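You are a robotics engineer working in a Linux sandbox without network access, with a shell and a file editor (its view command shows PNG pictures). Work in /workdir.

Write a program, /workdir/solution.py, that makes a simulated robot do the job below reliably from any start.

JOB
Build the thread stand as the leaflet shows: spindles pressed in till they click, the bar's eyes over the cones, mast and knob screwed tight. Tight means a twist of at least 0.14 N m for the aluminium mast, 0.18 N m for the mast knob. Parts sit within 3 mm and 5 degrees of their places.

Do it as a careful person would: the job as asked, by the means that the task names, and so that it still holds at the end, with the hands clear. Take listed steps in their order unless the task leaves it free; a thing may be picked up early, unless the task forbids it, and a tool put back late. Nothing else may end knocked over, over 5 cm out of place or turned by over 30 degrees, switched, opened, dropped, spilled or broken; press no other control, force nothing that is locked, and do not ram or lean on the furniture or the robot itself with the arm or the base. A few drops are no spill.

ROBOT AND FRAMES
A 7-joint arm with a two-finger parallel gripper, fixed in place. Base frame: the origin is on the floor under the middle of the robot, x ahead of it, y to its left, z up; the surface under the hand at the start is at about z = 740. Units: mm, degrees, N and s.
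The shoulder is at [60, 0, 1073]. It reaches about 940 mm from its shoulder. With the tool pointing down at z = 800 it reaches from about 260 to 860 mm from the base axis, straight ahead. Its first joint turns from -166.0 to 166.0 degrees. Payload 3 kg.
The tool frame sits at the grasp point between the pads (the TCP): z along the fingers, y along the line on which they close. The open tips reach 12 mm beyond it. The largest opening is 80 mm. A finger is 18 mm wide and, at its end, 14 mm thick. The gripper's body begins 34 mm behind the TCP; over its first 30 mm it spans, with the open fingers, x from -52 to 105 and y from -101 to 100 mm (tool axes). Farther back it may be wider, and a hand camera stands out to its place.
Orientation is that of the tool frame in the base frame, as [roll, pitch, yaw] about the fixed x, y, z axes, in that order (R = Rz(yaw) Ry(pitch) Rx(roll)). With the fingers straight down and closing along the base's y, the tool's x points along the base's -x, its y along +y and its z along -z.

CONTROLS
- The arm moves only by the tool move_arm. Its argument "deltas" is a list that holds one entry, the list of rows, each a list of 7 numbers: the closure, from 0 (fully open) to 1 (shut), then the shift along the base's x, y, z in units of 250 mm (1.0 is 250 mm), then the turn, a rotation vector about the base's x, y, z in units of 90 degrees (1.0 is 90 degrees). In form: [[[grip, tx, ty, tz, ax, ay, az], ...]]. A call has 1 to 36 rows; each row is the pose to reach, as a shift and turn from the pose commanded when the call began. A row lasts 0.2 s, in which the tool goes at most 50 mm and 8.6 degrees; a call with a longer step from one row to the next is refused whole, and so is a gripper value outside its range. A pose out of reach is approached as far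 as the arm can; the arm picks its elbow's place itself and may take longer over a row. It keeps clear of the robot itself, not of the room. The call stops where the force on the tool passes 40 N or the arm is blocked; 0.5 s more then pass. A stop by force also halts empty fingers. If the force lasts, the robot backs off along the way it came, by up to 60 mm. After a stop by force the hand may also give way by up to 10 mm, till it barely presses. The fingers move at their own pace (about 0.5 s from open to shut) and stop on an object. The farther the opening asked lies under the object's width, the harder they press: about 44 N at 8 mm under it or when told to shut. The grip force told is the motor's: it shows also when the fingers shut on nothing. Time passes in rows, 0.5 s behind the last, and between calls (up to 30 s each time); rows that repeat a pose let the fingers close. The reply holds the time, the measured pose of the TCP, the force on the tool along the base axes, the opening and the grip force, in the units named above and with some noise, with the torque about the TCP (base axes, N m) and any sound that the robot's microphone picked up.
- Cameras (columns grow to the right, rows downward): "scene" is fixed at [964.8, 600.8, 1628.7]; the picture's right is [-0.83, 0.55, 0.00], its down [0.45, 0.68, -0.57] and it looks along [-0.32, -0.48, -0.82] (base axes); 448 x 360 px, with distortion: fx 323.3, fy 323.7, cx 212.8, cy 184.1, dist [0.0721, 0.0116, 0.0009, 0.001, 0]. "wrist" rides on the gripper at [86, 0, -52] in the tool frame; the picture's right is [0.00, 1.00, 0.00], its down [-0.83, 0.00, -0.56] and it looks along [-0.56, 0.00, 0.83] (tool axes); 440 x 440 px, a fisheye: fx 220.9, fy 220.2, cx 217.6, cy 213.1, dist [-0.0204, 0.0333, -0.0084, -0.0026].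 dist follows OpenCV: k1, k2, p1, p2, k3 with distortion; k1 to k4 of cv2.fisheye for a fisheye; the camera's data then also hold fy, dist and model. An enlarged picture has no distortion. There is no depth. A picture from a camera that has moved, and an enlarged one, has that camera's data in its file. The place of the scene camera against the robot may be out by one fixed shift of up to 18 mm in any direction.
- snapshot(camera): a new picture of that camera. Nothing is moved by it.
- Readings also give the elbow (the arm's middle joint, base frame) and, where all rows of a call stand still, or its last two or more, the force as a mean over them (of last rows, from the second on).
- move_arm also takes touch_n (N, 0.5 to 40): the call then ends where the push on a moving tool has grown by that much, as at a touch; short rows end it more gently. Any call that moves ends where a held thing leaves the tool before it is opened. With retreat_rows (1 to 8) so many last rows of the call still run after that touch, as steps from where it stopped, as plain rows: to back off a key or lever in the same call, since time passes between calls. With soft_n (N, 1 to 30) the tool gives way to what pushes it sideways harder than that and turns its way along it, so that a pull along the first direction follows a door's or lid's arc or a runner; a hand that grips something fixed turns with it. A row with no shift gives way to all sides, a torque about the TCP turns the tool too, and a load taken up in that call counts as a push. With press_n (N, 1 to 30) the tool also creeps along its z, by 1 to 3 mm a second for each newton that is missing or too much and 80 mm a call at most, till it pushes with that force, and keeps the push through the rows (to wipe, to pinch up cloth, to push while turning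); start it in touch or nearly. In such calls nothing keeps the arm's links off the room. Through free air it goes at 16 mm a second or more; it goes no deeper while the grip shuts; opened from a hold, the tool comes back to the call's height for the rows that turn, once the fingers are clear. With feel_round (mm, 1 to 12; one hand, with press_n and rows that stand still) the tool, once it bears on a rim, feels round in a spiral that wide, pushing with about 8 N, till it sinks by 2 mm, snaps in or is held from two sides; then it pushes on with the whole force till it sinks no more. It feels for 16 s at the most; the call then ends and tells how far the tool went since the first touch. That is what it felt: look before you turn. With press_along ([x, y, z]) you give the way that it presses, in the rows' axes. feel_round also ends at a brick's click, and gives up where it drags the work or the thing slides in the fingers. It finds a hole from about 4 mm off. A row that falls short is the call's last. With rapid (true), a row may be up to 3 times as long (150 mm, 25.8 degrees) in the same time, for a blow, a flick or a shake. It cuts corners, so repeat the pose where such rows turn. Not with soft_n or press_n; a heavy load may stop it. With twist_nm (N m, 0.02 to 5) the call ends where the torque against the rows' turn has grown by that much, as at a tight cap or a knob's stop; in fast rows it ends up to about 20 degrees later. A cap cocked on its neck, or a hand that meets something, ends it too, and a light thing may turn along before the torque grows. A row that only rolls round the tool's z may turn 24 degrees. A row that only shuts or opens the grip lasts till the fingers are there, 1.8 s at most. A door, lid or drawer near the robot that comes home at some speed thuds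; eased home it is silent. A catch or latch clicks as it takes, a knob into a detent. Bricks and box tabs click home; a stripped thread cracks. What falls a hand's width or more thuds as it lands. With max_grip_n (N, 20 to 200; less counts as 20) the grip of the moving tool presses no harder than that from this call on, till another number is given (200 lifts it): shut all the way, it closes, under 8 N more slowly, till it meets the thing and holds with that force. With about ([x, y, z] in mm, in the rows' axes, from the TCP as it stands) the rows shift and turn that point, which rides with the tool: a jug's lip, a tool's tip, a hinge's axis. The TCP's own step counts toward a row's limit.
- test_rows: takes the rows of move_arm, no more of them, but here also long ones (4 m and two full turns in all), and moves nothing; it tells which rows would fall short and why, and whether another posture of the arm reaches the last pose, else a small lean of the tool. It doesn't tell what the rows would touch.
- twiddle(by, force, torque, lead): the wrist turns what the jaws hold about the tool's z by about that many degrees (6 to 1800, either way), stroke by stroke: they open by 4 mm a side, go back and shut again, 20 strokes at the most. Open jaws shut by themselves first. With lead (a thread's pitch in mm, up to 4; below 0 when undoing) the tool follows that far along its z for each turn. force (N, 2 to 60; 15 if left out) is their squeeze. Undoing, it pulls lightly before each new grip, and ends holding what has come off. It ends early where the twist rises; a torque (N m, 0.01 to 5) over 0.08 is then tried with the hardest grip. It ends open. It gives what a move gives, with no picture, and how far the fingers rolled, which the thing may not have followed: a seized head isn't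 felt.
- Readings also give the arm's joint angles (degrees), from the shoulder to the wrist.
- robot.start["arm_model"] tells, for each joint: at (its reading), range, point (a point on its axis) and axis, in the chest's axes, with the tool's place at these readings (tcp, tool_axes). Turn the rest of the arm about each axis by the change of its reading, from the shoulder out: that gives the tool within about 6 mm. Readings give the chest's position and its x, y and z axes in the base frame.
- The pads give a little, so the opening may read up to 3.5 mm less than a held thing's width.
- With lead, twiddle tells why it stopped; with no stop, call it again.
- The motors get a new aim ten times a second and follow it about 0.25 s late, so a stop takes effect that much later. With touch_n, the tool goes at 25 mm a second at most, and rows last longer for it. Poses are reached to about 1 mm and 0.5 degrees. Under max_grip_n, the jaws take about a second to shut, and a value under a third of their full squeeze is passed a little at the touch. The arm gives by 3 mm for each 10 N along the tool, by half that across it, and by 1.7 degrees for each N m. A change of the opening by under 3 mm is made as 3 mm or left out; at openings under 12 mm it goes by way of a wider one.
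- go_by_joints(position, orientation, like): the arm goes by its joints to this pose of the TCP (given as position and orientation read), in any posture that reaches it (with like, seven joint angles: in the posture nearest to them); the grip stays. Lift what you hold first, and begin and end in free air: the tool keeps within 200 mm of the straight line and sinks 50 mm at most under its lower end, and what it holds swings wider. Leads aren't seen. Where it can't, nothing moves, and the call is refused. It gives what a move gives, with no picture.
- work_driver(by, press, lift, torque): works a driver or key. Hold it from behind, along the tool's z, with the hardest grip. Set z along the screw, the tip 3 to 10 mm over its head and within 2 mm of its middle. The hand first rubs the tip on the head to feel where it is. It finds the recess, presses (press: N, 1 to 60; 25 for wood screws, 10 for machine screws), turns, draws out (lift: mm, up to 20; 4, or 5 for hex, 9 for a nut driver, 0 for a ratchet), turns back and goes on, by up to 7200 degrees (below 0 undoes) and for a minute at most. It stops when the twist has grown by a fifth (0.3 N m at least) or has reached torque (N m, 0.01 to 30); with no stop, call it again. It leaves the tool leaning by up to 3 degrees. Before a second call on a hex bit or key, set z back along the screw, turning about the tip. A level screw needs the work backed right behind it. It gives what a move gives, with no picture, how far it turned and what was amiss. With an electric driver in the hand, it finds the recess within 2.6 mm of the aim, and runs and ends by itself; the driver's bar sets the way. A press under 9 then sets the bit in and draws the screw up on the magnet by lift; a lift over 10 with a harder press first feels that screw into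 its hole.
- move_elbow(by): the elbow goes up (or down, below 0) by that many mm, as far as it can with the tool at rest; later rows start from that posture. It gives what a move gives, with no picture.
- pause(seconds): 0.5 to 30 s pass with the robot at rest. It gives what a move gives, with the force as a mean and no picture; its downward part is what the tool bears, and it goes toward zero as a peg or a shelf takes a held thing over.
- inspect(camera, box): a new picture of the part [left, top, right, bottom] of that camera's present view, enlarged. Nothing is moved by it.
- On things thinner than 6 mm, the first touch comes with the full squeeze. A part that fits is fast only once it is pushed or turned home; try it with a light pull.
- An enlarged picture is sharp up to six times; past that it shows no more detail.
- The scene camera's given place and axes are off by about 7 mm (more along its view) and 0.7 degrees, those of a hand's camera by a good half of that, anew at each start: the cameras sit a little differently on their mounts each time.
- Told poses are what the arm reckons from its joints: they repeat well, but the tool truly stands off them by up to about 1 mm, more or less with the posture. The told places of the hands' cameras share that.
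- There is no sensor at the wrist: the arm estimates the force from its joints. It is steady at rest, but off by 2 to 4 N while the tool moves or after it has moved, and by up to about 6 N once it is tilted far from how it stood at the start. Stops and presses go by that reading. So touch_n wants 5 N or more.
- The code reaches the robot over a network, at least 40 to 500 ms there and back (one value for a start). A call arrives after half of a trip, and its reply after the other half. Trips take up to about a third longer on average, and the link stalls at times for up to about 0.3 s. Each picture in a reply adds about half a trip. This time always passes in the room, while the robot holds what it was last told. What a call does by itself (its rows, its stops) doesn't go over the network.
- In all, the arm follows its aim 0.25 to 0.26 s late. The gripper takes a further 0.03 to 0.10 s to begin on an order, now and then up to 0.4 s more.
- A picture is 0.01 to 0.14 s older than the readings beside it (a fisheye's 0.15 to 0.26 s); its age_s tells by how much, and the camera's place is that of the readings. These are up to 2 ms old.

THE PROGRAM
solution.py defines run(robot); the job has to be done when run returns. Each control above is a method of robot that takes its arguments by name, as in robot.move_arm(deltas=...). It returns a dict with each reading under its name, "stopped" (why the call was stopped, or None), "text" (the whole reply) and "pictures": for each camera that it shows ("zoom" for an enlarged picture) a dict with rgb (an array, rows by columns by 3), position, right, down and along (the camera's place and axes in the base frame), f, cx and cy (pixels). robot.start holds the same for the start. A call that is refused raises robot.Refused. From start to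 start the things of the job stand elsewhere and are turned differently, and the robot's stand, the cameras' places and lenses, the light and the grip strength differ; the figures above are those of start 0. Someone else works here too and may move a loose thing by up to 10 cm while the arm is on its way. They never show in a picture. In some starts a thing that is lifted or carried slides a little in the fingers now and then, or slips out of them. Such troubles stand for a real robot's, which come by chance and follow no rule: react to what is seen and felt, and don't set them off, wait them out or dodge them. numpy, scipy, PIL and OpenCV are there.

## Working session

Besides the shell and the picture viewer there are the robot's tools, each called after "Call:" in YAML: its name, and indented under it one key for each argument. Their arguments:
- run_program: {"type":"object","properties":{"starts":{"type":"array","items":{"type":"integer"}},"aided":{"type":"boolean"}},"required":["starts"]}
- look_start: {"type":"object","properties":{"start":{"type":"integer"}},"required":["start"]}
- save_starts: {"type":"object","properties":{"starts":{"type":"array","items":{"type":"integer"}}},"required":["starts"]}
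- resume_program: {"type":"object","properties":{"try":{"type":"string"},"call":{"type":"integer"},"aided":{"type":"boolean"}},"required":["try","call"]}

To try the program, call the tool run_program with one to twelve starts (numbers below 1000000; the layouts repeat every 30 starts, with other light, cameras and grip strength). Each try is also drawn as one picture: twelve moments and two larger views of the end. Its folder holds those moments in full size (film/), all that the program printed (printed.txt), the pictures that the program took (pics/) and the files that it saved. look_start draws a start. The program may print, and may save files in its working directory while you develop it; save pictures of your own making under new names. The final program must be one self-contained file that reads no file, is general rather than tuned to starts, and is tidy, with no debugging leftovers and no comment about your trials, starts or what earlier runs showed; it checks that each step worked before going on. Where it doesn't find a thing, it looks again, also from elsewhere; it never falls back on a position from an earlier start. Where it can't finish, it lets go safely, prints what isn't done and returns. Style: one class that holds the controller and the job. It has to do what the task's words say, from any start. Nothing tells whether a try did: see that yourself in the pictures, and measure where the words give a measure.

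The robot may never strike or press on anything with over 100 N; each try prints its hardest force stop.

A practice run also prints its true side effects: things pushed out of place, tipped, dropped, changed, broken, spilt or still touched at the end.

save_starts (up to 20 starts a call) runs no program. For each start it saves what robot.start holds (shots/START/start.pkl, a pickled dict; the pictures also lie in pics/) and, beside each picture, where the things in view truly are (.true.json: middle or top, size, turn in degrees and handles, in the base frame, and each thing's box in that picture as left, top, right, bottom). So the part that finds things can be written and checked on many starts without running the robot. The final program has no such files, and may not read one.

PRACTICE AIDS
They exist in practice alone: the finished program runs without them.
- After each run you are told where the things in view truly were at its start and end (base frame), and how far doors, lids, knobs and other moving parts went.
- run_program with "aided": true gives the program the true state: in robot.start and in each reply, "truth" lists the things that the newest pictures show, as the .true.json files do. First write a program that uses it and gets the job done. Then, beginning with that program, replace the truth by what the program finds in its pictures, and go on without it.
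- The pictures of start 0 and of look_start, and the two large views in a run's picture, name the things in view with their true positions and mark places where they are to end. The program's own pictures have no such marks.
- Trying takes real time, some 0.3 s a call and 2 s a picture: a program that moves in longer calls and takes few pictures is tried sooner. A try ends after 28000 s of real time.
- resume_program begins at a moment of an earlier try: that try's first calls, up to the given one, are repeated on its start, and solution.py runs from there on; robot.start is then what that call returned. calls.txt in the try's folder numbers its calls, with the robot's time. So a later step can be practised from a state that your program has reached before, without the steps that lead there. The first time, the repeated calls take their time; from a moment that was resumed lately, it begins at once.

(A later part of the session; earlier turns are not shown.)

```bash
cd /workdir && cat src/d_match.py
```

```text
    # ------------------------------------------------------------------ matching shapes to pictures

    def middle(self, name):
        return np.mean(self.bounds(kind_of(name)), axis=0)

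    def slack(self, name):
        """How freely a thing's pose is fitted. Till the camera is calibrated, any thing's height is in doubt."""
        return FREE_SLACK if name in SEATS else FLAT_SLACK + np.array([0, 0, 4 * (not self.calibrated), 0, 0, 0])

    def look_of(self, name, thin=1):
        """A thing's edges and colour spots; for a turned part, as seen from 60 angles off its axis."""
        kind = kind_of(name)
        if (name, thin) not in self.looks:
            if kind in TURNED:
                angles = np.radians(np.arange(1.5, 180, 3))
                eyes = self.middle(name) + 260 * np.c_[np.sin(angles), 0 * angles, np.cos(angles)]
                looks = [turned_look(kind, eye) for eye in eyes]
            else:
                looks = [flat_look(kind)]
            edges = np.array([edge[::thin] for edge, _ in looks])
            spots = np.array([[point for point, _ in spot] for _, spot in looks], float)
            points = np.concatenate([edges[..., :3], spots], axis=1)
            shown = np.ones(points.shape[:2], bool)
            if kind in TURNED:
                shown = ~self.hidden(points, eyes[:, None], [(kind, np.eye(4))], depth=0.4)
            colours = [list(COLOURS).index(colour or name.split()[0]) for _, colour in looks[0][1]]
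            self.looks[name, thin] = points, edges[..., 3:], shown, np.array(colours)
        return self.looks[name, thin]

    def outline(self, name, poses, view, thin=1):
        """For each pose: the edge points and spots in the base frame, the edges' directions, and what shows."""
        points, directions, shown, _ = self.look_of(name, thin)
        eye = apply(np.linalg.inv(poses), [view['eye']])[:, 0] - self.middle(name)
        side, facing = np.zeros(len(poses), int), (angle_between(eye, UP) < 81)[:, None] | (name != 'bar')
        if kind_of(name) in TURNED:
            side = np.minimum(angle_between(eye, UP) // 3, 59).astype(int)
            poses = poses @ pose(axes=yawed(bearing_of(eye)))
        return apply(poses, points[side]), directions[side] @ np.swapaxes(poses[:, :3, :3], 1, 2), shown[side] & facing

    def open_pixels(self, view, name=None):
        """Where the picture shows neither the hand nor, unless they are sought, its load or the leaflet."""
        in_hand = name is not None and name == self.held
        leaflet = None if in_hand or name == 'leaflet' else self.things.get('leaflet')
        key = 'open', in_hand, leaflet is not None and leaflet.tobytes()
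        if key not in view['maps']:
            mask = np.zeros(view['rgb'].shape[:2], np.uint8)
            mask[3:-3, 3:-3] = 1
            shapes = []
            if view['tool'] is not None:
                fingers = [skin([box], gap=30.0) + (0, view['opening'] / 2, 0) for box in FINGER_BOXES]
                palm = [skin([(-20, 20, y, y + 20, -55, -31.5)], gap=30.0) for y in range(-100, 100, 20)]
                load = [] if in_hand or view['load'] is None else [view['load']]
                shapes = [apply(view['tool'], shape) for shape in fingers + [f * (1, -1, 1) for f in fingers] + palm + load]
                if view['model']:
                    rows, columns = np.indices(mask.shape)
                    mask[np.hypot(columns - view['cx'], rows - view['cy']) > 1.12 * view['f']] = 0
            if leaflet is not None:
                shapes += [apply(leaflet, [(x + dx, p * LEAFLET_LEAN, p * LEAFLET_TOP) for dx in (0, 60) for p in (q, q + 0.25)])
                           for x in np.arange(-LEAFLET_HALF, LEAFLET_HALF, 60) for q in np.arange(0, 1, 0.25)]
            for shape in shapes:
                hull = cv2.convexHull(np.round(self.project(view, shape)[0]).astype(np.int32))
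                cv2.fillConvexPoly(mask, hull, 0)
            view['maps'][key] = cv2.erode(mask, np.ones((5, 5), np.uint8)).astype(bool)
        return view['maps'][key]

    @staticmethod
    def shades(view):
        """The picture at a common brightness."""
        if 'shades' not in view['maps']:
            image = cv2.GaussianBlur(view['rgb'].astype(np.float32), (0, 0), 0.8)
            view['maps']['shades'] = image / (np.median(image) + 30)
        return view['maps']['shades']

    def colour_map(self, view):
        """How well each pixel agrees with each of the colours, from 0 to 1."""
        if 'colours' not in view['maps']:
            logs = np.log(cv2.GaussianBlur(view['rgb'].astype(np.float32), (0, 0), 0.7) + 8)
            light = logs.mean(axis=2)
            light = light - np.median(light[self.open_pixels(view, 'leaflet')])
            values = np.dstack([logs[..., 0] - logs[..., 1], logs[..., 2] - logs[..., 1], light])
            maps = [np.minimum(values - limits[0::2], limits[1::2] - values) / (0.06, 0.1, 0.3)
                    for limits in np.array(list(COLOURS.values()))]
            view['maps']['colours'] = np.clip(np.min(maps, axis=3) + 0.7, 0, 1).astype(np.float32)
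        return view['maps']['colours']

    def edge_map(self, view, blur):
        """Edges as complex numbers that point at twice the angle of their normals, spread by `blur` pixels."""
        blur = 2 ** (np.round(2 * np.log2(max(blur, 1.0))) / 2)
        if blur not in view['maps']:
            image = self.shades(view)
            across, down = (cv2.Sobel(image, cv2.CV_32F, *order) / 8 for order in ((1, 0), (0, 1)))
            field = np.dstack([(across ** 2 - down ** 2).sum(axis=2), 2 * (across * down).sum(axis=2)])
            field /= cv2.dilate(np.linalg.norm(field, axis=2), np.ones((5, 5), np.uint8))[..., None] + 0.02 ** 2
            field = cv2.GaussianBlur(field, (0, 0), blur) * np.hypot(1, blur / 1.1)
            field = field[..., 0] + 1j * field[..., 1]
            view['maps'][blur] = field / np.maximum(1, np.abs(field))
        return view['maps'][blur]

    @staticmethod
    def pixel_index(view, pixels):
        limits = np.array(view['rgb'].shape[1::-1]) - 1
        columns, rows = np.moveaxis(np.clip(pixels + 0.5, 0, limits).astype(int), -1, 0)
        return rows, columns

    def evidence(self, name, poses, view, blur, thin=1, covered=None):
        """What a view says for a thing at each of these poses.

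        Per edge point: how well it lies on an edge (within `blur` mm), the angle that it spans, its distance, whether
        the thing shows it and whether the view does. Then the sum of the spots' colour matches, and their number.
        """
        points, directions, shown = self.outline(name, poses, view, thin)
        count = directions.shape[1]
        pixels, distance = self.project(view, points)
        along = (self.project(view, points[:, :count] + directions)[0] - pixels[:, :count]) @ (1, 1j)
        length = np.abs(along) + 1e-9
        rows, columns = self.pixel_index(view, pixels)
        seen = shown & self.open_pixels(view, name)[rows, columns]
        if covered is not None:
            seen &= ~covered
        field = self.edge_map(view, blur * view['f'] / np.median(distance))[rows[:, :count], columns[:, :count]]
        spots = self.colour_map(view)[self.look_of(name, thin)[3], rows[:, count:], columns[:, count:]]
        return (-(field * np.conj(along / length) ** 2).real, length / view['f'], distance[:, :count], shown[:, :count],
                seen[:, :count], (spots * seen[:, count:]).sum(axis=1), seen[:, count:].sum(axis=1))

    def covers(self, name, poses, views):
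        """For each view and pose, which of a thing's points lie behind other things."""
        return [self.hidden(self.outline(name, poses, view)[0], view['eye'], self.bodies(name, 'leaflet')) for view in views]

    def score(self, name, poses, views, blur=0.6, thin=1, covers=None):
        """How well a thing at each of these poses explains the views' edges and colours, from 0 to 1."""
        if covers is None:
            covers = self.covers(name, poses, views) if len(poses) == 1 and thin == 1 else [None] * len(views)
        sums = np.zeros((5, len(poses)))
        for view, covered in zip(views, covers):
            edges, span, distance, shown, seen, *spots = self.evidence(name, poses, view, blur, thin, covered)
            length = span * distance
            sums += [(edges * length * seen).sum(axis=1), (length * seen).sum(axis=1), *spots,
                     (length * shown).sum(axis=1) / len(views)]
        least = sums[4] * (0.3 if len(views) == 1 else 0.9)
        off_colour = 0.85 * (1 - sums[2] / np.maximum(sums[3], 1))
        return np.maximum(sums[0], 0) / np.maximum(sums[1], least) * (1 - off_colour)

    def held_support(self, name, poses, views, blur):
        """How much of the views' edges a held part explains at each pose, and how much of its outline they show."""
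        weight = np.where(np.abs(self.look_of(name)[1][..., 2]).max(axis=0) > 0.5, 0.15, 1)
        sums = np.zeros((2, len(poses)))
        for view in views:
            edges, span, distance, _, seen, _, _ = self.evidence(name, poses, view, blur)
            span = span * weight * seen * np.sqrt(distance / 100)
            sums += [((edges - 0.1) * span).sum(axis=1), span.sum(axis=1)]
        return sums

    def nudged(self, name, poses, by, frame=None):
        """Poses shifted by by[:3] and turned by by[3:], about the thing's middle or in the given frame."""
        if frame is None:
            frame = pose(apply(poses, [self.middle(name)])[..., 0, :])
        shift, twist = (np.einsum('...ij,...j->...i', frame[..., :3, :3], part) for part in (by[..., :3], by[..., 3:]))
        if kind_of(name) in TURNED:
            twist = twist - poses[..., :3, 2] * np.sum(twist * poses[..., :3, 2], axis=-1, keepdims=True)
        return pose(frame[..., :3, 3] + shift, turn(twist)) @ shifted(poses, -frame[..., :3, 3])

    def climb(self, name, poses, views, slack, frame=None, blur=3.0, tries=50):
        """Improves each pose by random steps that shrink; slack gives their first size."""
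        random = np.random.default_rng(0)
        covers = [np.repeat(covered, tries, axis=0) for covered in self.covers(name, poses, views)]
        for size in (1, 1, 0.7, 0.7, 0.5, 0.35, 0.25, 0.15):
            steps = random.normal(size=(len(poses), tries, 6)) * slack * size * random.uniform(0.2, 1, (len(poses), tries, 1))
            steps[:, 0] = 0
            trials = self.nudged(name, poses[:, None], steps, frame)
            scores = self.score(name, trials.reshape(-1, 4, 4), views, blur * size, covers=covers).reshape(len(poses), tries)
            poses = trials[np.arange(len(poses)), scores.argmax(axis=1)]
        return poses[np.argsort(-scores.max(axis=1))]

    def edge_matches(self, name, where, view, reach):
        """Pairs a thing's edge points with the picture's nearest clear edges, up to `reach` mm away."""
        points, directions, shown = (part[0] for part in self.outline(name, where[None], view))
        points, shown = points[:len(directions)], shown[:len(directions)]
        pixels, distance = self.project(view, points)
        along = self.project(view, points + directions)[0] - pixels
        weight = np.linalg.norm(along, axis=1) * distance / view['f']
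        keep = shown & (weight > 0.15) & self.open_pixels(view, name)[self.pixel_index(view, pixels)]
        others = self.bodies(name, 'leaflet') + ([] if kind_of(name) in TURNED else [(kind_of(name), where)])
        keep[keep] = ~self.hidden(points[keep], self.true_camera(view)[0], others)
        if not keep.any():
            return None
        pixels, normals, scale = pixels[keep], unit(along[keep, ::-1] * (1, -1)), view['f'] / np.median(distance)
        span = max(1.5, reach * scale)
        offsets = np.arange(-np.ceil(span) - 2, np.ceil(span) + 2.1, 0.5)
        profile = 0
        for aside in (-1.2, 0, 1.2):
            at = (pixels + aside * unit(along[keep]))[:, None] + offsets[:, None] * normals[:, None]
            profile = profile + cv2.remap(self.shades(view), at.astype(np.float32), None, cv2.INTER_LINEAR,
                                          borderMode=cv2.BORDER_REPLICATE) / 3
        slope, offsets = np.linalg.norm(profile[:, 2:] - profile[:, :-2], axis=2), offsets[2:-2]
        before, slope, after = slope[:, :-2], slope[:, 1:-1], slope[:, 2:]
        clear = slope / (slope + 0.04) * (slope >= before) * (slope > after) * (slope > 0.008)
        best = np.arange(len(pixels)), (clear * np.exp(-(offsets / span) ** 2)).argmax(axis=1)
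        offset = offsets[best[1]] + 0.25 * (after - before)[best] / np.maximum((2 * slope - before - after)[best], 1e-6)
        return (apply(np.linalg.inv(where), points[keep]), pixels + np.clip(offset, -span - 2, span + 2)[:, None] * normals,
                normals / (0.5 + 0.1 * scale), clear[best] * weight[keep])

    def fit(self, name, where, views, slack, frame=None, reach=2.0, seen_at=None):
        """Least-squares fit of a pose to the views' edges.

        Given the pose at which each view alone shows the thing, the camera's mounting is fitted too.
        """
        calibrate = seen_at is not None
        spread = np.r_[slack, [5.0] * 3 + [0.6] * 3 if calibrate else [0.0] * 6]
        free = np.flatnonzero(spread)
        known, x = np.r_[np.zeros(6), self.camera_error * (not calibrate)], np.zeros(len(free))
        if calibrate:
            x[-6:] = self.camera_error / spread[6:]

        def unpack(x):
            values = known.copy()
            values[free] += x * spread[free]
            return self.nudged(name, where, values[:6], frame), values[6:]

        def misses(x, matches):
            moved, error = unpack(x)
            return np.concatenate([np.sum((self.project(view, apply(moved, points), error)[0] - pixels) * normals, axis=1)
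                                   for view, (points, pixels, normals, _) in matches])
        for part in (1, 1, 0.6, 0.4, 0.3):
            moved, self.camera_error = unpack(x)
            matches = [(view, self.edge_matches(name, seen, view, reach * part))
                       for view, seen in zip(views, seen_at or [moved] * len(views))]
            matches = [match for match in matches if match[1] is not None]
            if not matches:
                break
            trust = np.concatenate([match[3] for _, match in matches])
            for tolerance in (30, 10, 3) if seen_at else (1.5 * reach * part,) * 3:
                miss = misses(x, matches)
                slopes = np.array([misses(x + step, matches) - miss for step in 0.001 * np.eye(len(x))]) / 0.001
                weighted = slopes * trust / (1 + (miss / tolerance) ** 2)
                x = x - np.linalg.solve(weighted @ slopes.T + np.eye(len(x)), weighted @ miss + x)
            seen_at = None
        moved, self.camera_error = unpack(x)
        return moved

    def search(self, name, views):
        """The pose within reach that best explains the views, and its score. Places that have changed come first."""
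        kind, middle = kind_of(name), self.middle(name)
        loose, width = name in SEATS, np.ptp(self.bounds(kind), axis=0)[:2].min()
        step = {'leaflet': 16.0, 'tray': 12.0, 'foot': 8.0, 'cone': 8.0}.get(kind, 5.0)
        places = np.array(list(itertools.product(np.arange(-1000, 1000, step), repeat=2)))
        places = places[(np.hypot(*places.T) < 1000) & (np.hypot(*places.T) > 250)]
        if 'foot' in self.things and name != 'foot':
            places = places[np.linalg.norm(places - self.things['foot'][:2, 3], axis=1) < (650 if loose else 480)]
        taken = [(self.centre(other), 0.8 * width) for other in self.around() if other != name and kind_of(other) == kind]
        for centre, radius in taken + [(centre, 30) for other, centre in self.ruled_out if other == name]:
            places = places[np.linalg.norm(places - centre[:2], axis=1) > radius]
        colour = np.bincount(self.look_of(name)[3]).argmax()

        def stands_out(centres):
            if kind in ('spindle', 'mast'):
                return self.novelty(views, centres)
            return 1 - 0.9 * self.colour_share(views, centres, colour, width) if kind == 'knob' else np.ones(len(centres))
        found = []
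        for (tilt, height), support in itertools.product(RESTS[kind], (0, BOARD, 2 * BOARD) if loose else (0,)):
            round_ = kind in TURNED and tilt % 180 == 0
            yaws = np.arange(0, 180 if kind in ('bar', 'tray') else 360, 360 if round_ else 15 if kind in TURNED else 6.0)
            axes = yawed(yaws) @ turn([0.0, tilt, 0])
            centres = np.c_[places, np.full(len(places), TABLE + support + height)]
            share = self.colour_share(views, centres, colour, width / 4)
            weight = stands_out(centres) * (1 + self.novelty(views, centres))
            likely = np.argsort(-share * weight * (share > 0.4))[:min(np.sum(share > 0.4), 24000 // len(axes))]
            poses = pose(centres[likely, None] - axes @ middle, axes).reshape(-1, 4, 4)
            scores = np.concatenate([self.score(name, poses[i:i + 2000], views, 0.7 * step, thin=3)
                                     for i in range(0, len(poses), 2000)] + [[]]) * np.repeat(weight[likely], len(axes))
            best = np.argsort(-scores)[:200]
            found += [(scores[i], poses[i]) for i in best[self.has_room(name, poses[best])]]
        starts, marks = [], np.vstack([middle, np.diag([0, 0, 30] if kind in TURNED else [60, 0, 0])])
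        for _, where in sorted(found, key=lambda item: -item[0]):
            if len(starts) < 10 and all(np.abs(apply(where - other, marks)).max() > 2 * step for other in starts):
                starts.append(where)
        if not starts:
            return None, 0.0
        ends = self.climb(name, np.array(starts), views, self.slack(name) * (1 if loose else step / 8), blur=0.6 * step)
        centres = apply(ends, [middle])[:, 0]
        scores = self.score(name, ends, views, 2.0, covers=self.covers(name, ends, views))
        scores *= self.has_room(name, ends) * stands_out(centres)
        best = np.argmax(scores * (1 + self.novelty(views, centres)) + (scores > FOUND))
        return ends[best], scores[best]

    def has_room(self, name, poses):
        """Which poses do not have a part within another thing, save where it is made to fit."""
        room = np.full(len(poses), np.inf)
        if name in SEATS and name != 'bar':
            core = apply(poses, np.outer((0.4, 1, 1.6), self.middle(name)))
            for kind, where in self.bodies(name):
                if kind in ('rack', 'tray', 'foot', 'leaflet'):
                    room = np.minimum(room, np.median(distance_to(kind, apply(np.linalg.inv(where), core)), axis=1))
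        return (room > 2.5) | (poses[:, 2, 2] > 0.9) & (name != 'knob')

    def novelty(self, views, places):
        """How far places look other than in the first overviews, from near 0 to 1."""
        def colours(view):
            at = self.pixel_index(view, self.project(view, places)[0])
            return np.where(self.open_pixels(view)[at][:, None], cv2.GaussianBlur(self.shades(view), (0, 0), 1.8)[at], np.nan)
        before = np.array([colours(view) for view in self.first_overviews or views])
        change = np.array([np.fmin.reduce(np.linalg.norm(colours(view) - before, axis=2)) for view in views])
        return np.clip(np.nansum(change, axis=0) / (np.isfinite(change).sum(axis=0) + 0.1) / 0.2, 0.05, 1)

    def colour_share(self, views, places, colour, size):
        """The mean share of a colour within `size` mm of places, over the views that show them."""
        total, count = np.zeros((2, len(places)))
        for view in views:
            pixels, distance = self.project(view, places)
            at = self.pixel_index(view, pixels)
            seen = self.open_pixels(view)[at]
            if seen.any():
                blur = size * view['f'] / np.median(distance[seen])
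                total += seen * cv2.GaussianBlur(self.colour_map(view)[colour], (0, 0), blur)[at]
                count += seen
        return total / np.maximum(count, 1) - 0.2 / (count + 1)
```

```bash
cd /workdir && cat src/e_find.py src/f_plan.py
```

```text
    # ------------------------------------------------------------------ finding things

    def centre(self, name):
        return apply(self.things[name], [self.middle(name)])[0]

    def picture_of(self, name):
        return self.close_up(self.centre(name), 1.15 * np.ptp(self.bounds(kind_of(name)), axis=0).max() + 35)

    def overview(self, bearing, radius=640.0):
        """A wide picture, looking straight down."""
        axes = tool_axes(bearing, 34.0)
        self.travel(pose(yawed(bearing) @ (radius, 0, TABLE + 450) - axes @ CAMERA_AT, axes))
        return self.close_up(yawed(bearing) @ (radius + 60, 0, TABLE), 640)

    def find(self, name, views):
        """Looks for a thing in these views: first at its last place, then everywhere."""
        if name in self.things:
            last = self.things[name]
            where = self.climb(name, last[None], views, self.slack(name))[0]
            if self.score(name, where[None], views, 2.0)[0] > FOUND + 0.1:
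                self.things[name] = last if near(where, last, 2, 1) else where
                return True
        where, score = self.search(name, views)
        if score > FOUND:
            self.things[name] = where
        return score > FOUND

    def find_work(self):
        """Finds the leaflet and the foot, beginning where the scene camera is aimed."""
        scene = self.lenses['scene']
        aim = scene['eye'] + scene['axes'][2] * (TABLE - scene['eye'][2]) / scene['axes'][2, 2]
        for aside in (0, 30, -30, 60, -60):
            views = [self.overview(bearing_of(aim) + aside), self.snapshot()]
            self.find('leaflet', views)
            if self.find('foot', views):
                self.things.pop('leaflet', None)
                return views[1]
        raise Setback('the foot is not found')

    def find_boards(self, views):
        """Finds the two boards. The rack is the one, and lies the way round, that shows its parts."""
        if 'rack' in self.things and self.score('rack', self.things['rack'][None], views, 3.0)[0] > FOUND:
            return
        self.things.pop('rack', None)
        boards = [self.things.pop(name) for name in [n for n in ('tray', 'other tray') if self.find(n, views)]]
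        ways = [(i, board @ pose(axes=yawed(flip))) for i, board in enumerate(boards) for flip in (0.0, 180.0)]
        scores = [sum(self.score(name, (rack @ pose(place))[None], views, 4.0)[0] for name, place in ON_RACK.items())
                  for _, rack in ways]
        if max(scores, default=0) > FOUND:
            index, self.things['rack'] = ways[np.argmax(scores)]
            self.things.update({name: self.things['rack'] @ pose(place) for name, place in ON_RACK.items()
                                if name not in (*self.built, self.held)})
            del boards[index]
        self.things.update(zip(('tray', 'other tray'), boards))

    def find_parts(self):
        """Finds the boards and the loose parts in the overviews. Tells whether none is missing."""
        self.find_boards(self.overviews)
        return all([name in self.things and kind_of(name) in ('spindle', 'mast') or self.find(name, self.overviews)
                    for name in SEATS if name not in (*self.built, self.held)])

    def survey(self):
        """Looks down on the work from several sides and finds all that is not yet built."""
        views = [] if 'foot' in self.things else [self.find_work()]
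        bearing = bearing_of(self.centre('foot'))
        for stations in (((23, 640), (0, 640), (-23, 640)), ((-40, 560), (-12, 740), (12, 740), (40, 560), (0, 520))):
            views += [self.overview(bearing + aside, radius) for aside, radius in stations]
            self.overviews = [view for view in views if not view['model']]
            if all([self.find('leaflet', views), self.find('foot', self.overviews), self.find_parts()]):
                break
        if 'leaflet' not in self.things or 'mast' not in self.things and not self.calibrated:
            raise Setback('the tall things are not found')
        self.floor = TABLE
        self.first_overviews = self.first_overviews or self.overviews
        self.move_built()

    def calibrate(self):
        """Looks at the foot from all round, which gives both its place and how the hand camera is mounted."""
        def seen_in(view):
            where = self.climb('foot', self.things['foot'][None], [view], 1.5 * self.slack('foot'), blur=5.0, tries=200)
            return self.fit('foot', where[0], [view], self.slack('foot'))
        views, seen_at = [], []
        for _ in range(5):
            self.go_to_view(self.centre('foot'), 'foot', views, tilts=(-15, 0, 34), yaw_apart=80)
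            views.append(self.close_up(self.centre('foot'), 210))
            seen_at.append(seen_in(views[-1]))
            if self.score('foot', seen_at[-1][None], views[-1:])[0] < FOUND:
                raise Setback('the foot does not show where it was')
        where = self.fit('foot', on_table(seen_at[-1]), views, FLAT_SLACK, seen_at=seen_at)
        seen_at = [where] * len(views) + [self.climb('foot', where[None], [view], FLAT_SLACK)[0] for view in self.overviews]
        where = self.fit('foot', where, views + self.overviews, FLAT_SLACK, seen_at=seen_at)
        if min(self.score('foot', where[None], [view])[0] for view in views) < FOUND:
            self.camera_error = np.zeros(6)
            raise Setback('the views of the foot do not agree')
        self.things['foot'], self.calibrated = where, True
        self.things['leaflet'] = self.climb('leaflet', on_table(self.things['leaflet'])[None], self.overviews, FLAT_SLACK)[0]
        for name in ('rack', 'tray', 'other tray'):
            self.things.pop(name, None)
        self.find_parts()

    def move_built(self):
        self.things.update({name: self.seat(name) for name in self.built})

    def refine(self, name, views):
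        """Fits a thing's pose to close views. Tells whether each of them shows it there.

        Where the views leave a doubt, the thing is taken to stand upright.
        """
        last, slack = self.things[name], self.slack(name)
        ends = self.climb(name, np.array([last] * 3), views, slack, blur=2.5)[:1]
        if name == 'knob':
            leans = np.vstack([ring(0, 0, 0, lean, count)[:, :3] for lean, count in ((0, 1), (15, 6), (30, 10), (90, 10), (180, 1))])
            starts = pose(apply(ends[0], [self.middle(name)]), turn(leans)) @ pose(-self.middle(name))
            ends = self.climb(name, starts, views, slack / 2, blur=1.5, tries=30)[:4]
        fits = [self.fit(name, where, views, slack) for where in ends]
        for where in (*fits, last):
            if angle_between(where[:3, 2], UP) < 12:
                where = self.nudged(name, where, np.r_[0, 0, 0, swing(where[:3, 2], UP)])
                fits.append(self.fit(name, where, views, slack * (1, 1, 1, 0, 0, 1)))
        scores = np.array([[self.score(name, where[None], [view])[0] for view in views] for where in fits])
        tilts = angle_between(np.array(fits)[:, :3, 2], UP)
        best = np.argmax(scores.mean(axis=1) + 0.05 * (tilts < 0.01) + 0.05 * (tilts < 45))
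        if scores[best].mean() < FOUND + 0.03 * (len(views) > 1) or scores[best].min() < 0.65 * FOUND:
            return False
        self.things[name] = fits[best]
        self.move_built()
        return True

    def measure(self, name):
        """Looks at a thing from two sides. Gives the views, or None if it is not at its last place."""
        views = []
        for _ in range(2):
            self.go_to_view(self.centre(name), name, views, 215 + self.middle(name)[2] * 0.8)
            views.append(self.picture_of(name))
            if not self.refine(name, views):
                return None
        return views

    def guesses(self, name):
        """Where a thing may be: at its last place, where a new survey shows it, or in one of its own places."""
        yield self.things.get(name)
        for _ in range(2):
            if name != 'foot':
                self.things.pop(name, None)
            self.survey()
            yield self.things.get(name)
            if name in self.things and name in SEATS:
                self.ruled_out.append((name, self.centre(name)))
            if name in ON_RACK and 'rack' in self.things:
                yield self.things['rack'] @ pose(ON_RACK[name])
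            if name in SEATS:
                yield self.seat(name)

    def locate(self, name):
        """Measures a thing, and searches for it if it has been moved. Gives the views."""
        self.ruled_out = []
        for guess in self.guesses(name):
            if guess is not None:
                self.things[name] = guess
                views = self.measure(name)
                if views:
                    return views
        if name != 'foot':
            self.things.pop(name, None)
        raise Setback(f'the {name} is not found')

    # ------------------------------------------------------------------ choosing grips

    def seat(self, name):
        return self.things['foot'] @ pose(SEATS[name])

    def world_at(self, name):
        """The things as they will stand when a part's turn has come."""
        earlier = itertools.takewhile(lambda other: other != name, SEATS)
        return {**self.things, **{other: self.seat(other) for other in earlier}}

    def best_tool(self, name, where, in_hand, rise, things):
        """The best tool pose for holding a part at a pose, to be reached straight down from `rise` mm higher.

        Gives its merit and the pose, or None.
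        """
        yaws = np.arange(0, 360, 5.0 if kind_of(name) in TURNED else 180.0)
        tools = where @ pose(axes=yawed(yaws)) @ np.linalg.inv(in_hand)
        tools = tools[tools[:, 2, 2] < 0.05]
        opening, merit = self.opening_for(name, in_hand), np.zeros(len(tools))
        if name in things:
            things = {**things, name: where}
        for height in (0, 6, *np.linspace(0, rise, 2 + int(rise / 30))[1:]):
            if not len(tools):
                return None
            raised = shifted(tools, UP * height)
            joints, room = self.postures(raised) if height in (0, rise) else (None, np.full(len(tools), 20))
            gap = self.clearance(raised, joints, opening, things=things, cap=10.0)
            merit = merit + (gap + np.minimum(room, 20) / 4) * (1 if height in (0, 6) else 1 / (1 + int(rise / 30)))
            if height == 0:
                merit -= np.abs(joints[:, 6] - self.joints[6]) / 120
            good = (gap > (1.2 if height == 0 else 2.5)) & (room > 5)
            tools, merit = tools[good], merit[good]
        return (merit.max(), tools[merit.argmax()]) if len(tools) else None

    @staticmethod
    def holds(name):
        """The ways to have a part in the hand, the straight ones first, as (merit, its pose in the tool frame)."""
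        points, rolls = HANDLING[kind_of(name)].points, BAR_ROLLS if name == 'bar' else (0,)
        for roll, tilt, (rank, (x, z)), side in itertools.product(rolls, GRIP_TILTS, enumerate(points), (1.0, -1.0)):
            if (tilt or side > 0) and (tilt < 40 if name == 'bar' else tilt > 40 or not x):
                tool = pose((0, 0, 4), turn([float(roll), 0, 0])) @ pose((-side * x, 0, z - 4), tool_axes(0.0, side * tilt))
                yield -2 * rank - tilt / 6 - 6 * (tilt > 0) - abs(roll), np.linalg.inv(tool)

    def grips(self, name, where, things, holds=None):
        """The ways to pick a part up, as (merit, tool pose, the part in the hand)."""
        for merit, in_hand in self.holds(name) if holds is None else holds:
            if abs(angle_between(in_hand[:3, 2], -UP) - angle_between(where[:3, 2], UP)) < 70:
                best = self.best_tool(name, where, in_hand, 2 * HOVER, things)
                if best:
                    yield best[0] + merit, best[1], in_hand

    def seat_tool(self, name, in_hand, things):
        """The best tool pose for taking a part down to its seat, with its merit."""
        handling = HANDLING[kind_of(name)]
        rise = handling.entry - handling.low + HOVER
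        return self.best_tool(name, shifted(self.seat(name), UP * handling.low), in_hand, rise, things)

    def direct_grip(self, name, where, things):
        """The best grip that serves both to pick a part up and to seat it, or None."""
        options = []
        for merit, tool, in_hand in self.grips(name, where, things):
            at_seat = self.seat_tool(name, in_hand, things)
            if at_seat:
                options.append((merit + at_seat[0], tool, in_hand))
                if len(options) >= 8 or options[-1][0] > 72:
                    break
        return max(options, key=lambda option: option[0], default=None)

    def free_poses(self, name):
        """Poses at which a part could be put down, clear of all else: upright and near ones first."""
        kind, things = kind_of(name), self.world_at(name)
        grid = np.array(list(itertools.product(np.arange(-800, 800, 25.0), repeat=2)))
        places = np.c_[grid, np.full(len(grid), TABLE)][np.abs(np.hypot(*grid.T) - 630) < 150]
        places = places[self.colour_share(self.overviews, places, list(COLOURS).index('mat'), 35.0) > 0.8]
        if 'tray' in things:
            places = np.vstack([places, apply(things['tray'], [(x, y, BOARD) for x in (-50, 0, 50) for y in (-35, 0, 35)])])
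        room = np.full(len(places), 130.0)
        for other, where in (*things.items(), *self.things.items()):
            if other not in (name, 'tray'):
                room = np.minimum(room, distance_to(kind_of(other), apply(np.linalg.inv(where), places + 10 * UP)))
        merit = room - 0.15 * np.linalg.norm(places - self.centre(name), axis=1)
        chosen = []
        for i in np.argsort(-merit):
            if len(chosen) < 8 and room[i] > 65 and all(np.linalg.norm(places[i] - other) > 60 for other in chosen):
                chosen.append(places[i])
        for tilt, height in RESTS[kind][kind in ('spindle', 'mast'):2]:
            cradles = apply(things['rack'], [CRADLE]) if kind == 'knob' and tilt and 'rack' in things else ()
            for place in (*cradles, *chosen):
                for yaw in (0,) if kind in TURNED and tilt == 0 else (180, 135, 225, 90, 270, 45, 315, 0):
                    axes = yawed(bearing_of(place) + yaw) @ turn([0.0, tilt, 0])
                    yield pose(place + height * UP - axes @ self.middle(name), axes)

    def parkings(self, name, in_hands):
        """Free poses for a part, each with the first of these grips that gets it there and the tool's pose."""
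        for where in self.free_poses(name):
            bests = ((index, self.best_tool(name, where, in_hand, 2 * HOVER, self.around()))
                     for index, in_hand in enumerate(in_hands))
            yield from itertools.islice(((where, index, best[1]) for index, best in bests if best), 1)

    def best_grips(self, name, where):
        """The best way to pick a part up for each of its tilts in the hand."""
        grips = sorted(self.grips(name, where, self.things), key=lambda grip: -grip[0])
        tilts = [tuple(np.round(in_hand[:3, 2], 2)) for _, _, in_hand in grips]
        return [grip for index, grip in enumerate(grips) if tilts[:index].count(tilts[index]) < 2]

    def parking(self, name, in_hands):
        """Where to put a part so that it can be seated from there, or else after one more move.

        Gives the index of the grip and the tool's pose, or None.
        """
        things = self.world_at(name)
        seating = [hold for hold in self.holds(name) if self.seat_tool(name, hold[1], things)]
        reached = []
        for where, *parking in self.parkings(name, in_hands):
            if any(self.grips(name, where, things, seating)):
                return parking
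            reached.append((where, parking))
        for where, parking in reached[:4]:
            onward = self.parkings(name, [in_hand for _, _, in_hand in self.best_grips(name, where)])
            if any(any(self.grips(name, then, things, seating)) for then, _, _ in onward):
                return parking
        return reached[0][1] if reached and self.held else None
```

```bash
cd /workdir && cat src/g_handle.py src/h_job.py src/z_run.py
```

```text
    # ------------------------------------------------------------------ handling parts

    def rise(self, height):
        self.follow(self.line(self.aim, shifted(self.aim, height * UP), step=15.0))

    def comes_loose(self):
        """Lifts the gripped part out of where it is. If it is fast or bears something else, lets go of it."""
        start, name = self.aim, self.held
        on_stand = np.hypot(*(self.things[name] - self.seat(name))[:2, 3]) < 12
        height = 2 * HOVER + on_stand * HANDLING[kind_of(name)].entry
        stopped = self.slide(shifted(start, height * UP), step=5.0, touch_n=12)
        if not self.holding():
            raise Setback(f'the {name} has slipped out')
        if stopped:
            self.slide(start, step=2.0, touch_n=12)
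            self.let_go()
        return not stopped

    def pick_up(self, name, tool, in_hand, views):
        self.take(name, tool, in_hand, views)
        if not self.comes_loose():
            raise Setback(f'the {name} does not come loose')

    def holding(self):
        return self.held is not None and self.opening > 4

    def take(self, name, tool, in_hand, views=()):
        """Comes straight down on a part and grips it. With the views it was measured in, it looks once more."""
        self.set_opening(self.opening_for(name, in_hand))
        self.travel(shifted(tool, 2 * HOVER * UP))
        self.lift_elbow()
        if views:
            planned, before = tool, self.things[name]
            seen = self.refine(name, [*views, self.picture_of(name)])
            tool = self.things[name] @ np.linalg.inv(before) @ tool
            if not seen or not near(planned, tool, 4, 10):
                raise Setback(f'the {name} has been moved')
        self.slide(shifted(tool, 1.6 * HOVER * UP))
        self.slide(tool, step=5.0, touch_n=10)
        if not near(self.tool, tool, 2.5, 2):
            raise Setback(f'the fingers met something at the {name}')
        self.set_opening(0)
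        if not -7 < self.opening - self.width_in(name, in_hand) < 4:
            raise Setback(f'the {name} is not in the fingers')
        miss = (np.linalg.inv(self.tool) @ tool)[:3, 3]
        self.held, self.in_hand = name, shifted(in_hand, miss * (1, 0, 1))
        self.picked, self.misses = Pick(self.in_hand, -self.tool[2, :3]), 0

    def let_go(self, height=2 * HOVER):
        name, self.held = self.held, None
        self.set_opening(self.opening_for(name, self.in_hand))
        self.rise(height)

    def held_pose(self, name, views, swings):
        """Where the held part shows, and its score. It may have slid along the pads or turned between them."""
        pads = self.tool @ pose((0, 0, 3))
        roll = 10.0 if abs(self.picked.in_hand[2, 1]) > 0.05 else 0.2
        gripped = self.fit(name, self.tool @ self.picked.in_hand, views, np.array([0, 0.8, 0, roll, 0, 0]), pads)
        ways = unit(np.array([-pads[2, :3], self.picked.down]) * (1, 0, 1))
        ways = range(1 + (angle_between(*ways) > 20)), ways
        way, slides, swings = (grid.ravel() for grid in np.meshgrid(ways[0], np.arange(-7.5, 26, 0.75), swings))
        poses = self.nudged(name, gripped, np.c_[slides[:, None] * ways[1][way], np.outer(swings, (0, 1, 0))], pads)
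        doubt = 0.005 * np.log1p(np.abs(slides)) + 0.01 * np.log1p(np.abs(swings)) + 0.04 * (swings != 0)
        support, outline = np.hstack([self.held_support(name, some, views, 0.7) for some in np.array_split(poses, 9)])
        outline = outline[swings == 0].max()
        results = []
        for best in {np.argmax(support / outline - doubt - (np.abs(swings) > limit)) for limit in (0, 5, 20, 90)}:
            where = self.fit(name, poses[best], views, HELD_SLACK, pads, 1.5)
            results.append((where, self.held_support(name, where[None], views, 0.5)[0, 0] / outline - doubt[best]))
        return max(results, key=lambda result: result[1])

    def check_hold(self):
        """Looks at the held part, and takes note if it has shifted in the fingers.

        A part that hangs in balance and has touched nothing is expected to slide at most, not to turn.
        """
        name, expected = self.held, self.tool @ self.in_hand
        if not self.holding():
            raise Setback(f'the {name} has slipped out')
        views = [self.close_up(self.tool[:3, 3], 80)]
        if np.ptp(self.bounds(kind_of(name)), axis=0).max() > 60:
            views.append(self.close_up(apply(expected, [(0, 0, 10)])[0], 220 if name == 'bar' else 90))
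        lever = np.cross(apply(self.picked.in_hand, [self.middle(name)])[0] - (0, 0, 3), self.picked.down)[1]
        steady = abs(lever) < 8 and angle_between(-self.tool[2, :3], self.picked.down) < 20 and not self.misses
        for swings in ([0.0], SWINGS)[not steady:]:
            where, score = self.held_pose(name, views, swings)
            if score > SEEN_IN_HAND:
                if not near(where, expected, 1.3, 2):
                    self.in_hand = np.linalg.inv(self.tool) @ where
                return

    def foot_in_place(self):
        """Sees whether the foot stands where it did, if enough of it shows from here."""
        view, before = self.close_up(self.centre('foot'), 230), self.things['foot']
        shown = self.edge_matches('foot', before, view, 1.0)
        if not shown or len(shown[0]) < 0.3 * len(flat_look('foot')[0]):
            return True
        return self.refine('foot', [view]) and near(self.things['foot'], before, 2, 1.5)

    def bring(self, name):
        """Carries the held part over its seat. Gives the tool's pose for taking it down there."""
        handling, located = HANDLING[kind_of(name)], False
        for _ in range(5):
            best = self.seat_tool(name, self.in_hand, self.around())
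            if best is None:
                self.put_aside()
                raise Setback(f'the {name} needs another grip')
            on_foot = np.linalg.inv(self.things['foot']) @ best[1] @ self.in_hand
            self.travel(shifted(best[1], (handling.entry - handling.low + HOVER) * UP))
            self.lift_elbow()
            if not located and not self.foot_in_place():
                located = bool(self.locate('foot'))
                continue
            self.check_hold()
            goal = self.things['foot'] @ on_foot @ np.linalg.inv(self.in_hand)
            if near(goal, best[1], 4, 4):
                return goal
        raise Setback(f'the {name} does not keep still in the hand')

    def clicked(self):
        return 'snap' in self.heard or 'click' in self.heard

    def lower(self, name, goal):
        """Takes the held part down into its fit. After two misses it also tries round about."""
        spindle, handling = kind_of(name) == 'spindle', HANDLING[kind_of(name)]
        depth = handling.entry - handling.low
        asides = [np.zeros(3), *ring(0, 0, 0, handling.play, 6)[:, :3], *ring(0, 0, 0, 1.9 * handling.play, 9)[:, :3]]
        self.heard = ''

        def height():
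            return self.tool[2, 3] - goal[2, 3] + handling.low
        for aside in asides if self.misses > 1 else asides[:1]:
            above = shifted(goal, aside + (depth + 6) * UP)
            self.follow(self.line(self.aim, above, step=15.0))
            self.slide(shifted(goal, aside - 4 * UP), step=2.0 if depth < 20 else 3.5, touch_n=10)
            if spindle and self.holding() and handling.inside < height() < handling.entry + (-1 if aside.any() else 5):
                self.call('move_arm', deltas=[[[self.closure] + [0.0] * 6] * 4], press_n=14, feel_round=4,
                          press_along=[0, 0, -1])
            if not self.holding():
                raise Setback(f'the {name} has slipped out')
            beside = (spindle or name in THREADS) and height() < handling.low - 2.5
            if height() < handling.inside and not beside or spindle and self.clicked():
                return
            self.rise(max(0, above[2, 3] - self.aim[2, 3]))
            if beside:
                break
        self.misses += 1
        raise Setback(f'the {name} does not go into its place')

    def grip_in_line(self, name, lean):
        """Has a part that stands in its fit in the fingers, with the tool within `lean` degrees of its axis."""
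        if self.held:
            if angle_between(self.tool[:3, 2], -UP) < lean and np.hypot(*(self.tool - self.seat(name))[:2, 3]) < 1.2 * lean:
                return
            self.let_go()
        self.things[name] = shifted(self.seat(name), (self.things[name] - self.seat(name))[2, 3] * UP)
        straight = [(merit, in_hand) for merit, in_hand in self.holds(name) if angle_between(in_hand[:3, 2], -UP) < lean]
        for _, tool, in_hand in self.grips(name, self.things[name], self.things, straight):
            return self.take(name, tool, in_hand)
        raise Setback(f'the {name} cannot be taken from above')

    def press_home(self, name):
        """Pushes a spindle that stands in its socket down till it clicks. Without a click, a pull tells."""
        for force in (29, 36):
            if not self.clicked():
                self.grip_in_line(name, 15.0)
                self.slide(shifted(self.aim, -36 * UP), step=2.0, touch_n=force)
        if self.clicked():
            self.let_go()
        elif self.comes_loose():
            self.misses += 1
            raise Setback(f'the {name} has not clicked')

    def roll(self, angle):
        """Turns the tool about its z. Gives the twist that it then feels against such a turn."""
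        self.slide(self.aim @ pose(axes=yawed(angle)), twist_nm=0.6)
        return -np.dot(self.reading['wrist_torque'], self.tool[:3, 2])

    def last_turn(self, name):
        """Grips a thread's head and turns it on in small steps till it is well tight. Gives the twist that it bore."""
        self.roll(min(0.0, 45 - self.joints[6]))
        idle = np.mean([self.roll(2.0) for _ in range(4)][1:])
        self.set_opening(0)
        borne, twist, turned = 0.0, 0.0, 0.0
        while borne < THREADS[name][0] + 0.17 and turned < 45:
            step = 3.0 if max(borne, twist) < 0.08 else 1.2
            before, twist, turned = twist, self.roll(step) - idle, turned + step
            borne = max(borne, min(before, twist))
        self.set_opening(self.opening_for(name, self.in_hand))
        return borne

    def screw_tight(self, name):
        """Runs a part down its thread with a light grip, then tightens it."""
        self.grip_in_line(name, 2.5)
        tight, pitch = THREADS[name]
        lowest = self.tool[2, 3] - HANDLING[name].low - 3
        self.held, twist = None, 0.0
        for count in range(6):
            if twist < tight + 0.03 and self.tool[2, 3] > lowest:
                stopped = self.call('twiddle', by=1800, force=20, torque=tight + 0.07, lead=pitch)['stopped']
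                twist = self.last_turn(name) if stopped or count > 1 else 0.0
        self.rise(2 * HOVER)
        if twist < tight + 0.03:
            raise Setback(f'the {name} has not come tight')

    def put_aside(self):
        """Puts the held part down at a free place, from where it can be taken and seated."""
        parking = self.parking(self.held, [self.in_hand])
        if parking is None:
            raise Setback(f'there is no place for the {self.held}')
        self.put_down(parking[1])

    def put_down(self, tool):
        where = tool @ self.in_hand
        self.travel(shifted(tool, HOVER * UP))
        self.check_hold()
        tool = where @ np.linalg.inv(self.in_hand)
        self.follow(self.line(self.aim, shifted(tool, 12 * UP), step=15.0))
        self.slide(shifted(tool, -3 * UP), step=2.0, touch_n=8)
        self.let_go()

    def set_aside(self, name, views):
        """Moves a part to a better place, if it can be picked up. Tells whether it did."""
        grips = self.best_grips(name, self.things[name])
        parking = grips and self.parking(name, [in_hand for _, _, in_hand in grips])
        if parking:
            self.pick_up(name, *grips[parking[0]][1:], views)
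            self.put_down(parking[1])
        return bool(parking)

    def in_the_way(self, name):
        """A loose part that keeps the hand from this one, or None."""
        others = [other for other in SEATS if other in self.things and other not in (name, *self.built)]
        others.sort(key=lambda other: (kind_of(other) in ('spindle', 'mast'), np.linalg.norm(self.centre(other) - self.centre(name))))
        for count in (1, 2):
            for gone in itertools.combinations([other for other in others if np.linalg.norm(self.centre(other) - self.centre(name)) < 220], count):
                if any(self.grips(name, self.things[name], {key: self.things[key] for key in self.things.keys() - gone})):
                    return gone[0]
        return None

    def choose_grip(self, name, views):
        """A grip that will seat the part at its turn, and the views in which it was last measured.

        Where there is none, the part is moved first, or else what is in the way.
        """
        for _ in range(5):
            grip = self.direct_grip(name, self.things[name], self.world_at(name))
            if grip:
                return *grip[1:], views
            if not self.set_aside(name, views):
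                other = self.in_the_way(name)
                if other is None or not self.set_aside(other, self.locate(other)):
                    break
            views = self.locate(name)
        raise Setback(f'the {name} cannot be gripped')

    # ------------------------------------------------------------------ the job

    def off_seat(self, name):
        """How far a part is seen from its seat, in mm and degrees, or None if it is not seen there."""
        built, self.built = self.built, [other for other in self.built if other != name]
        self.things[name] = seat = self.seat(name)
        try:
            if not self.measure(name):
                return None
        finally:
            self.built = built
        miss = np.linalg.inv(seat) @ self.things[name]
        angle = angle_between(miss[:3, 2], UP)
        if name == 'bar':
            angle = max(angle, abs((bearing_of(miss[:3, 0]) + 90) % 180 - 90))
        return np.linalg.norm(apply(miss, [self.middle(name)]) - self.middle(name)), angle

    def entered(self, name):
        """Whether a part that has to be pressed or screwed home already stands in its fit."""
        miss = np.linalg.inv(self.seat(name)) @ self.things[name]
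        return (np.hypot(*miss[:2, 3]) < 6 and angle_between(miss[:3, 2], UP) < 10
                and -4 < miss[2, 3] < HANDLING[kind_of(name)].entry and (name in THREADS or 'spindle' in name))

    def mount(self, name):
        """One step of the leaflet."""
        kind = kind_of(name)
        if self.held != name:
            if self.held:
                self.put_aside()
            views = self.locate(name)
            if not self.entered(name):
                self.pick_up(name, *self.choose_grip(name, views))
        elif self.misses == 2:
            self.locate('foot')
        if self.held:
            self.lower(name, self.bring(name))
        if kind == 'spindle':
            return self.press_home(name)
        if name in THREADS:
            self.screw_tight(name)
        else:
            self.let_go(HANDLING[kind].entry - HANDLING[kind].low + HOVER)
        self.check_seat(name)
        if name == 'knob':
            self.check_seat('bar')

    def check_seat(self, name):
        miss = self.off_seat(name)
        if miss is None or miss[0] > 2.8 or miss[1] > 3.5:
            raise Setback(f'the {name} does not sit in its place')

    def prepare(self):
        self.survey()
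        self.calibrate()

    def make_ready(self, name):
        """Moves a part now if the half-built stand would leave no way to take it to its seat."""
        if self.held:
            self.put_aside()
        if name in self.things and not self.direct_grip(name, self.things[name], self.world_at(name)):
            self.choose_grip(name, self.locate(name))

    def recover(self):
        """Gets the hand free after a setback. A part that is still held stays in it."""
        if self.held and not self.holding():
            del self.things[self.held]
            self.held = None
        if not self.held and self.opening < 60:
            self.set_opening(self.opening + 10)
        if self.clearance(self.tool[None], load=self.load_points())[0] < 15 and self.floor == TABLE:
            self.slide(shifted(self.aim, 2 * HOVER * UP), step=5.0, touch_n=20)

    def attempt(self, step, *arguments, tries=6):
        """Runs a step, and again after each setback. Tells whether it worked."""
        for _ in range(tries):
            try:
                step(*arguments)
                return True
            except (Setback, self.robot.Refused) as setback:
                print(f'Setback: {setback}.')
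                self.recover()
        return False

    def finish(self):
        if self.held:
            self.put_aside()
        self.overview(bearing_of(self.centre('foot')))

    def run(self):
        if self.attempt(self.prepare):
            for name in SEATS:
                self.attempt(self.make_ready, name, tries=2)
            for name in SEATS:
                if not self.attempt(self.mount, name):
                    break
                self.built.append(name)
                self.move_built()
            self.attempt(self.finish, tries=2)
        left = [name for name in SEATS if name not in self.built]
        print('Not done: ' + ', '.join(left) + '.' if left else 'The thread stand is built.')


def run(robot):
    ThreadStandBuilder(robot).run()
```

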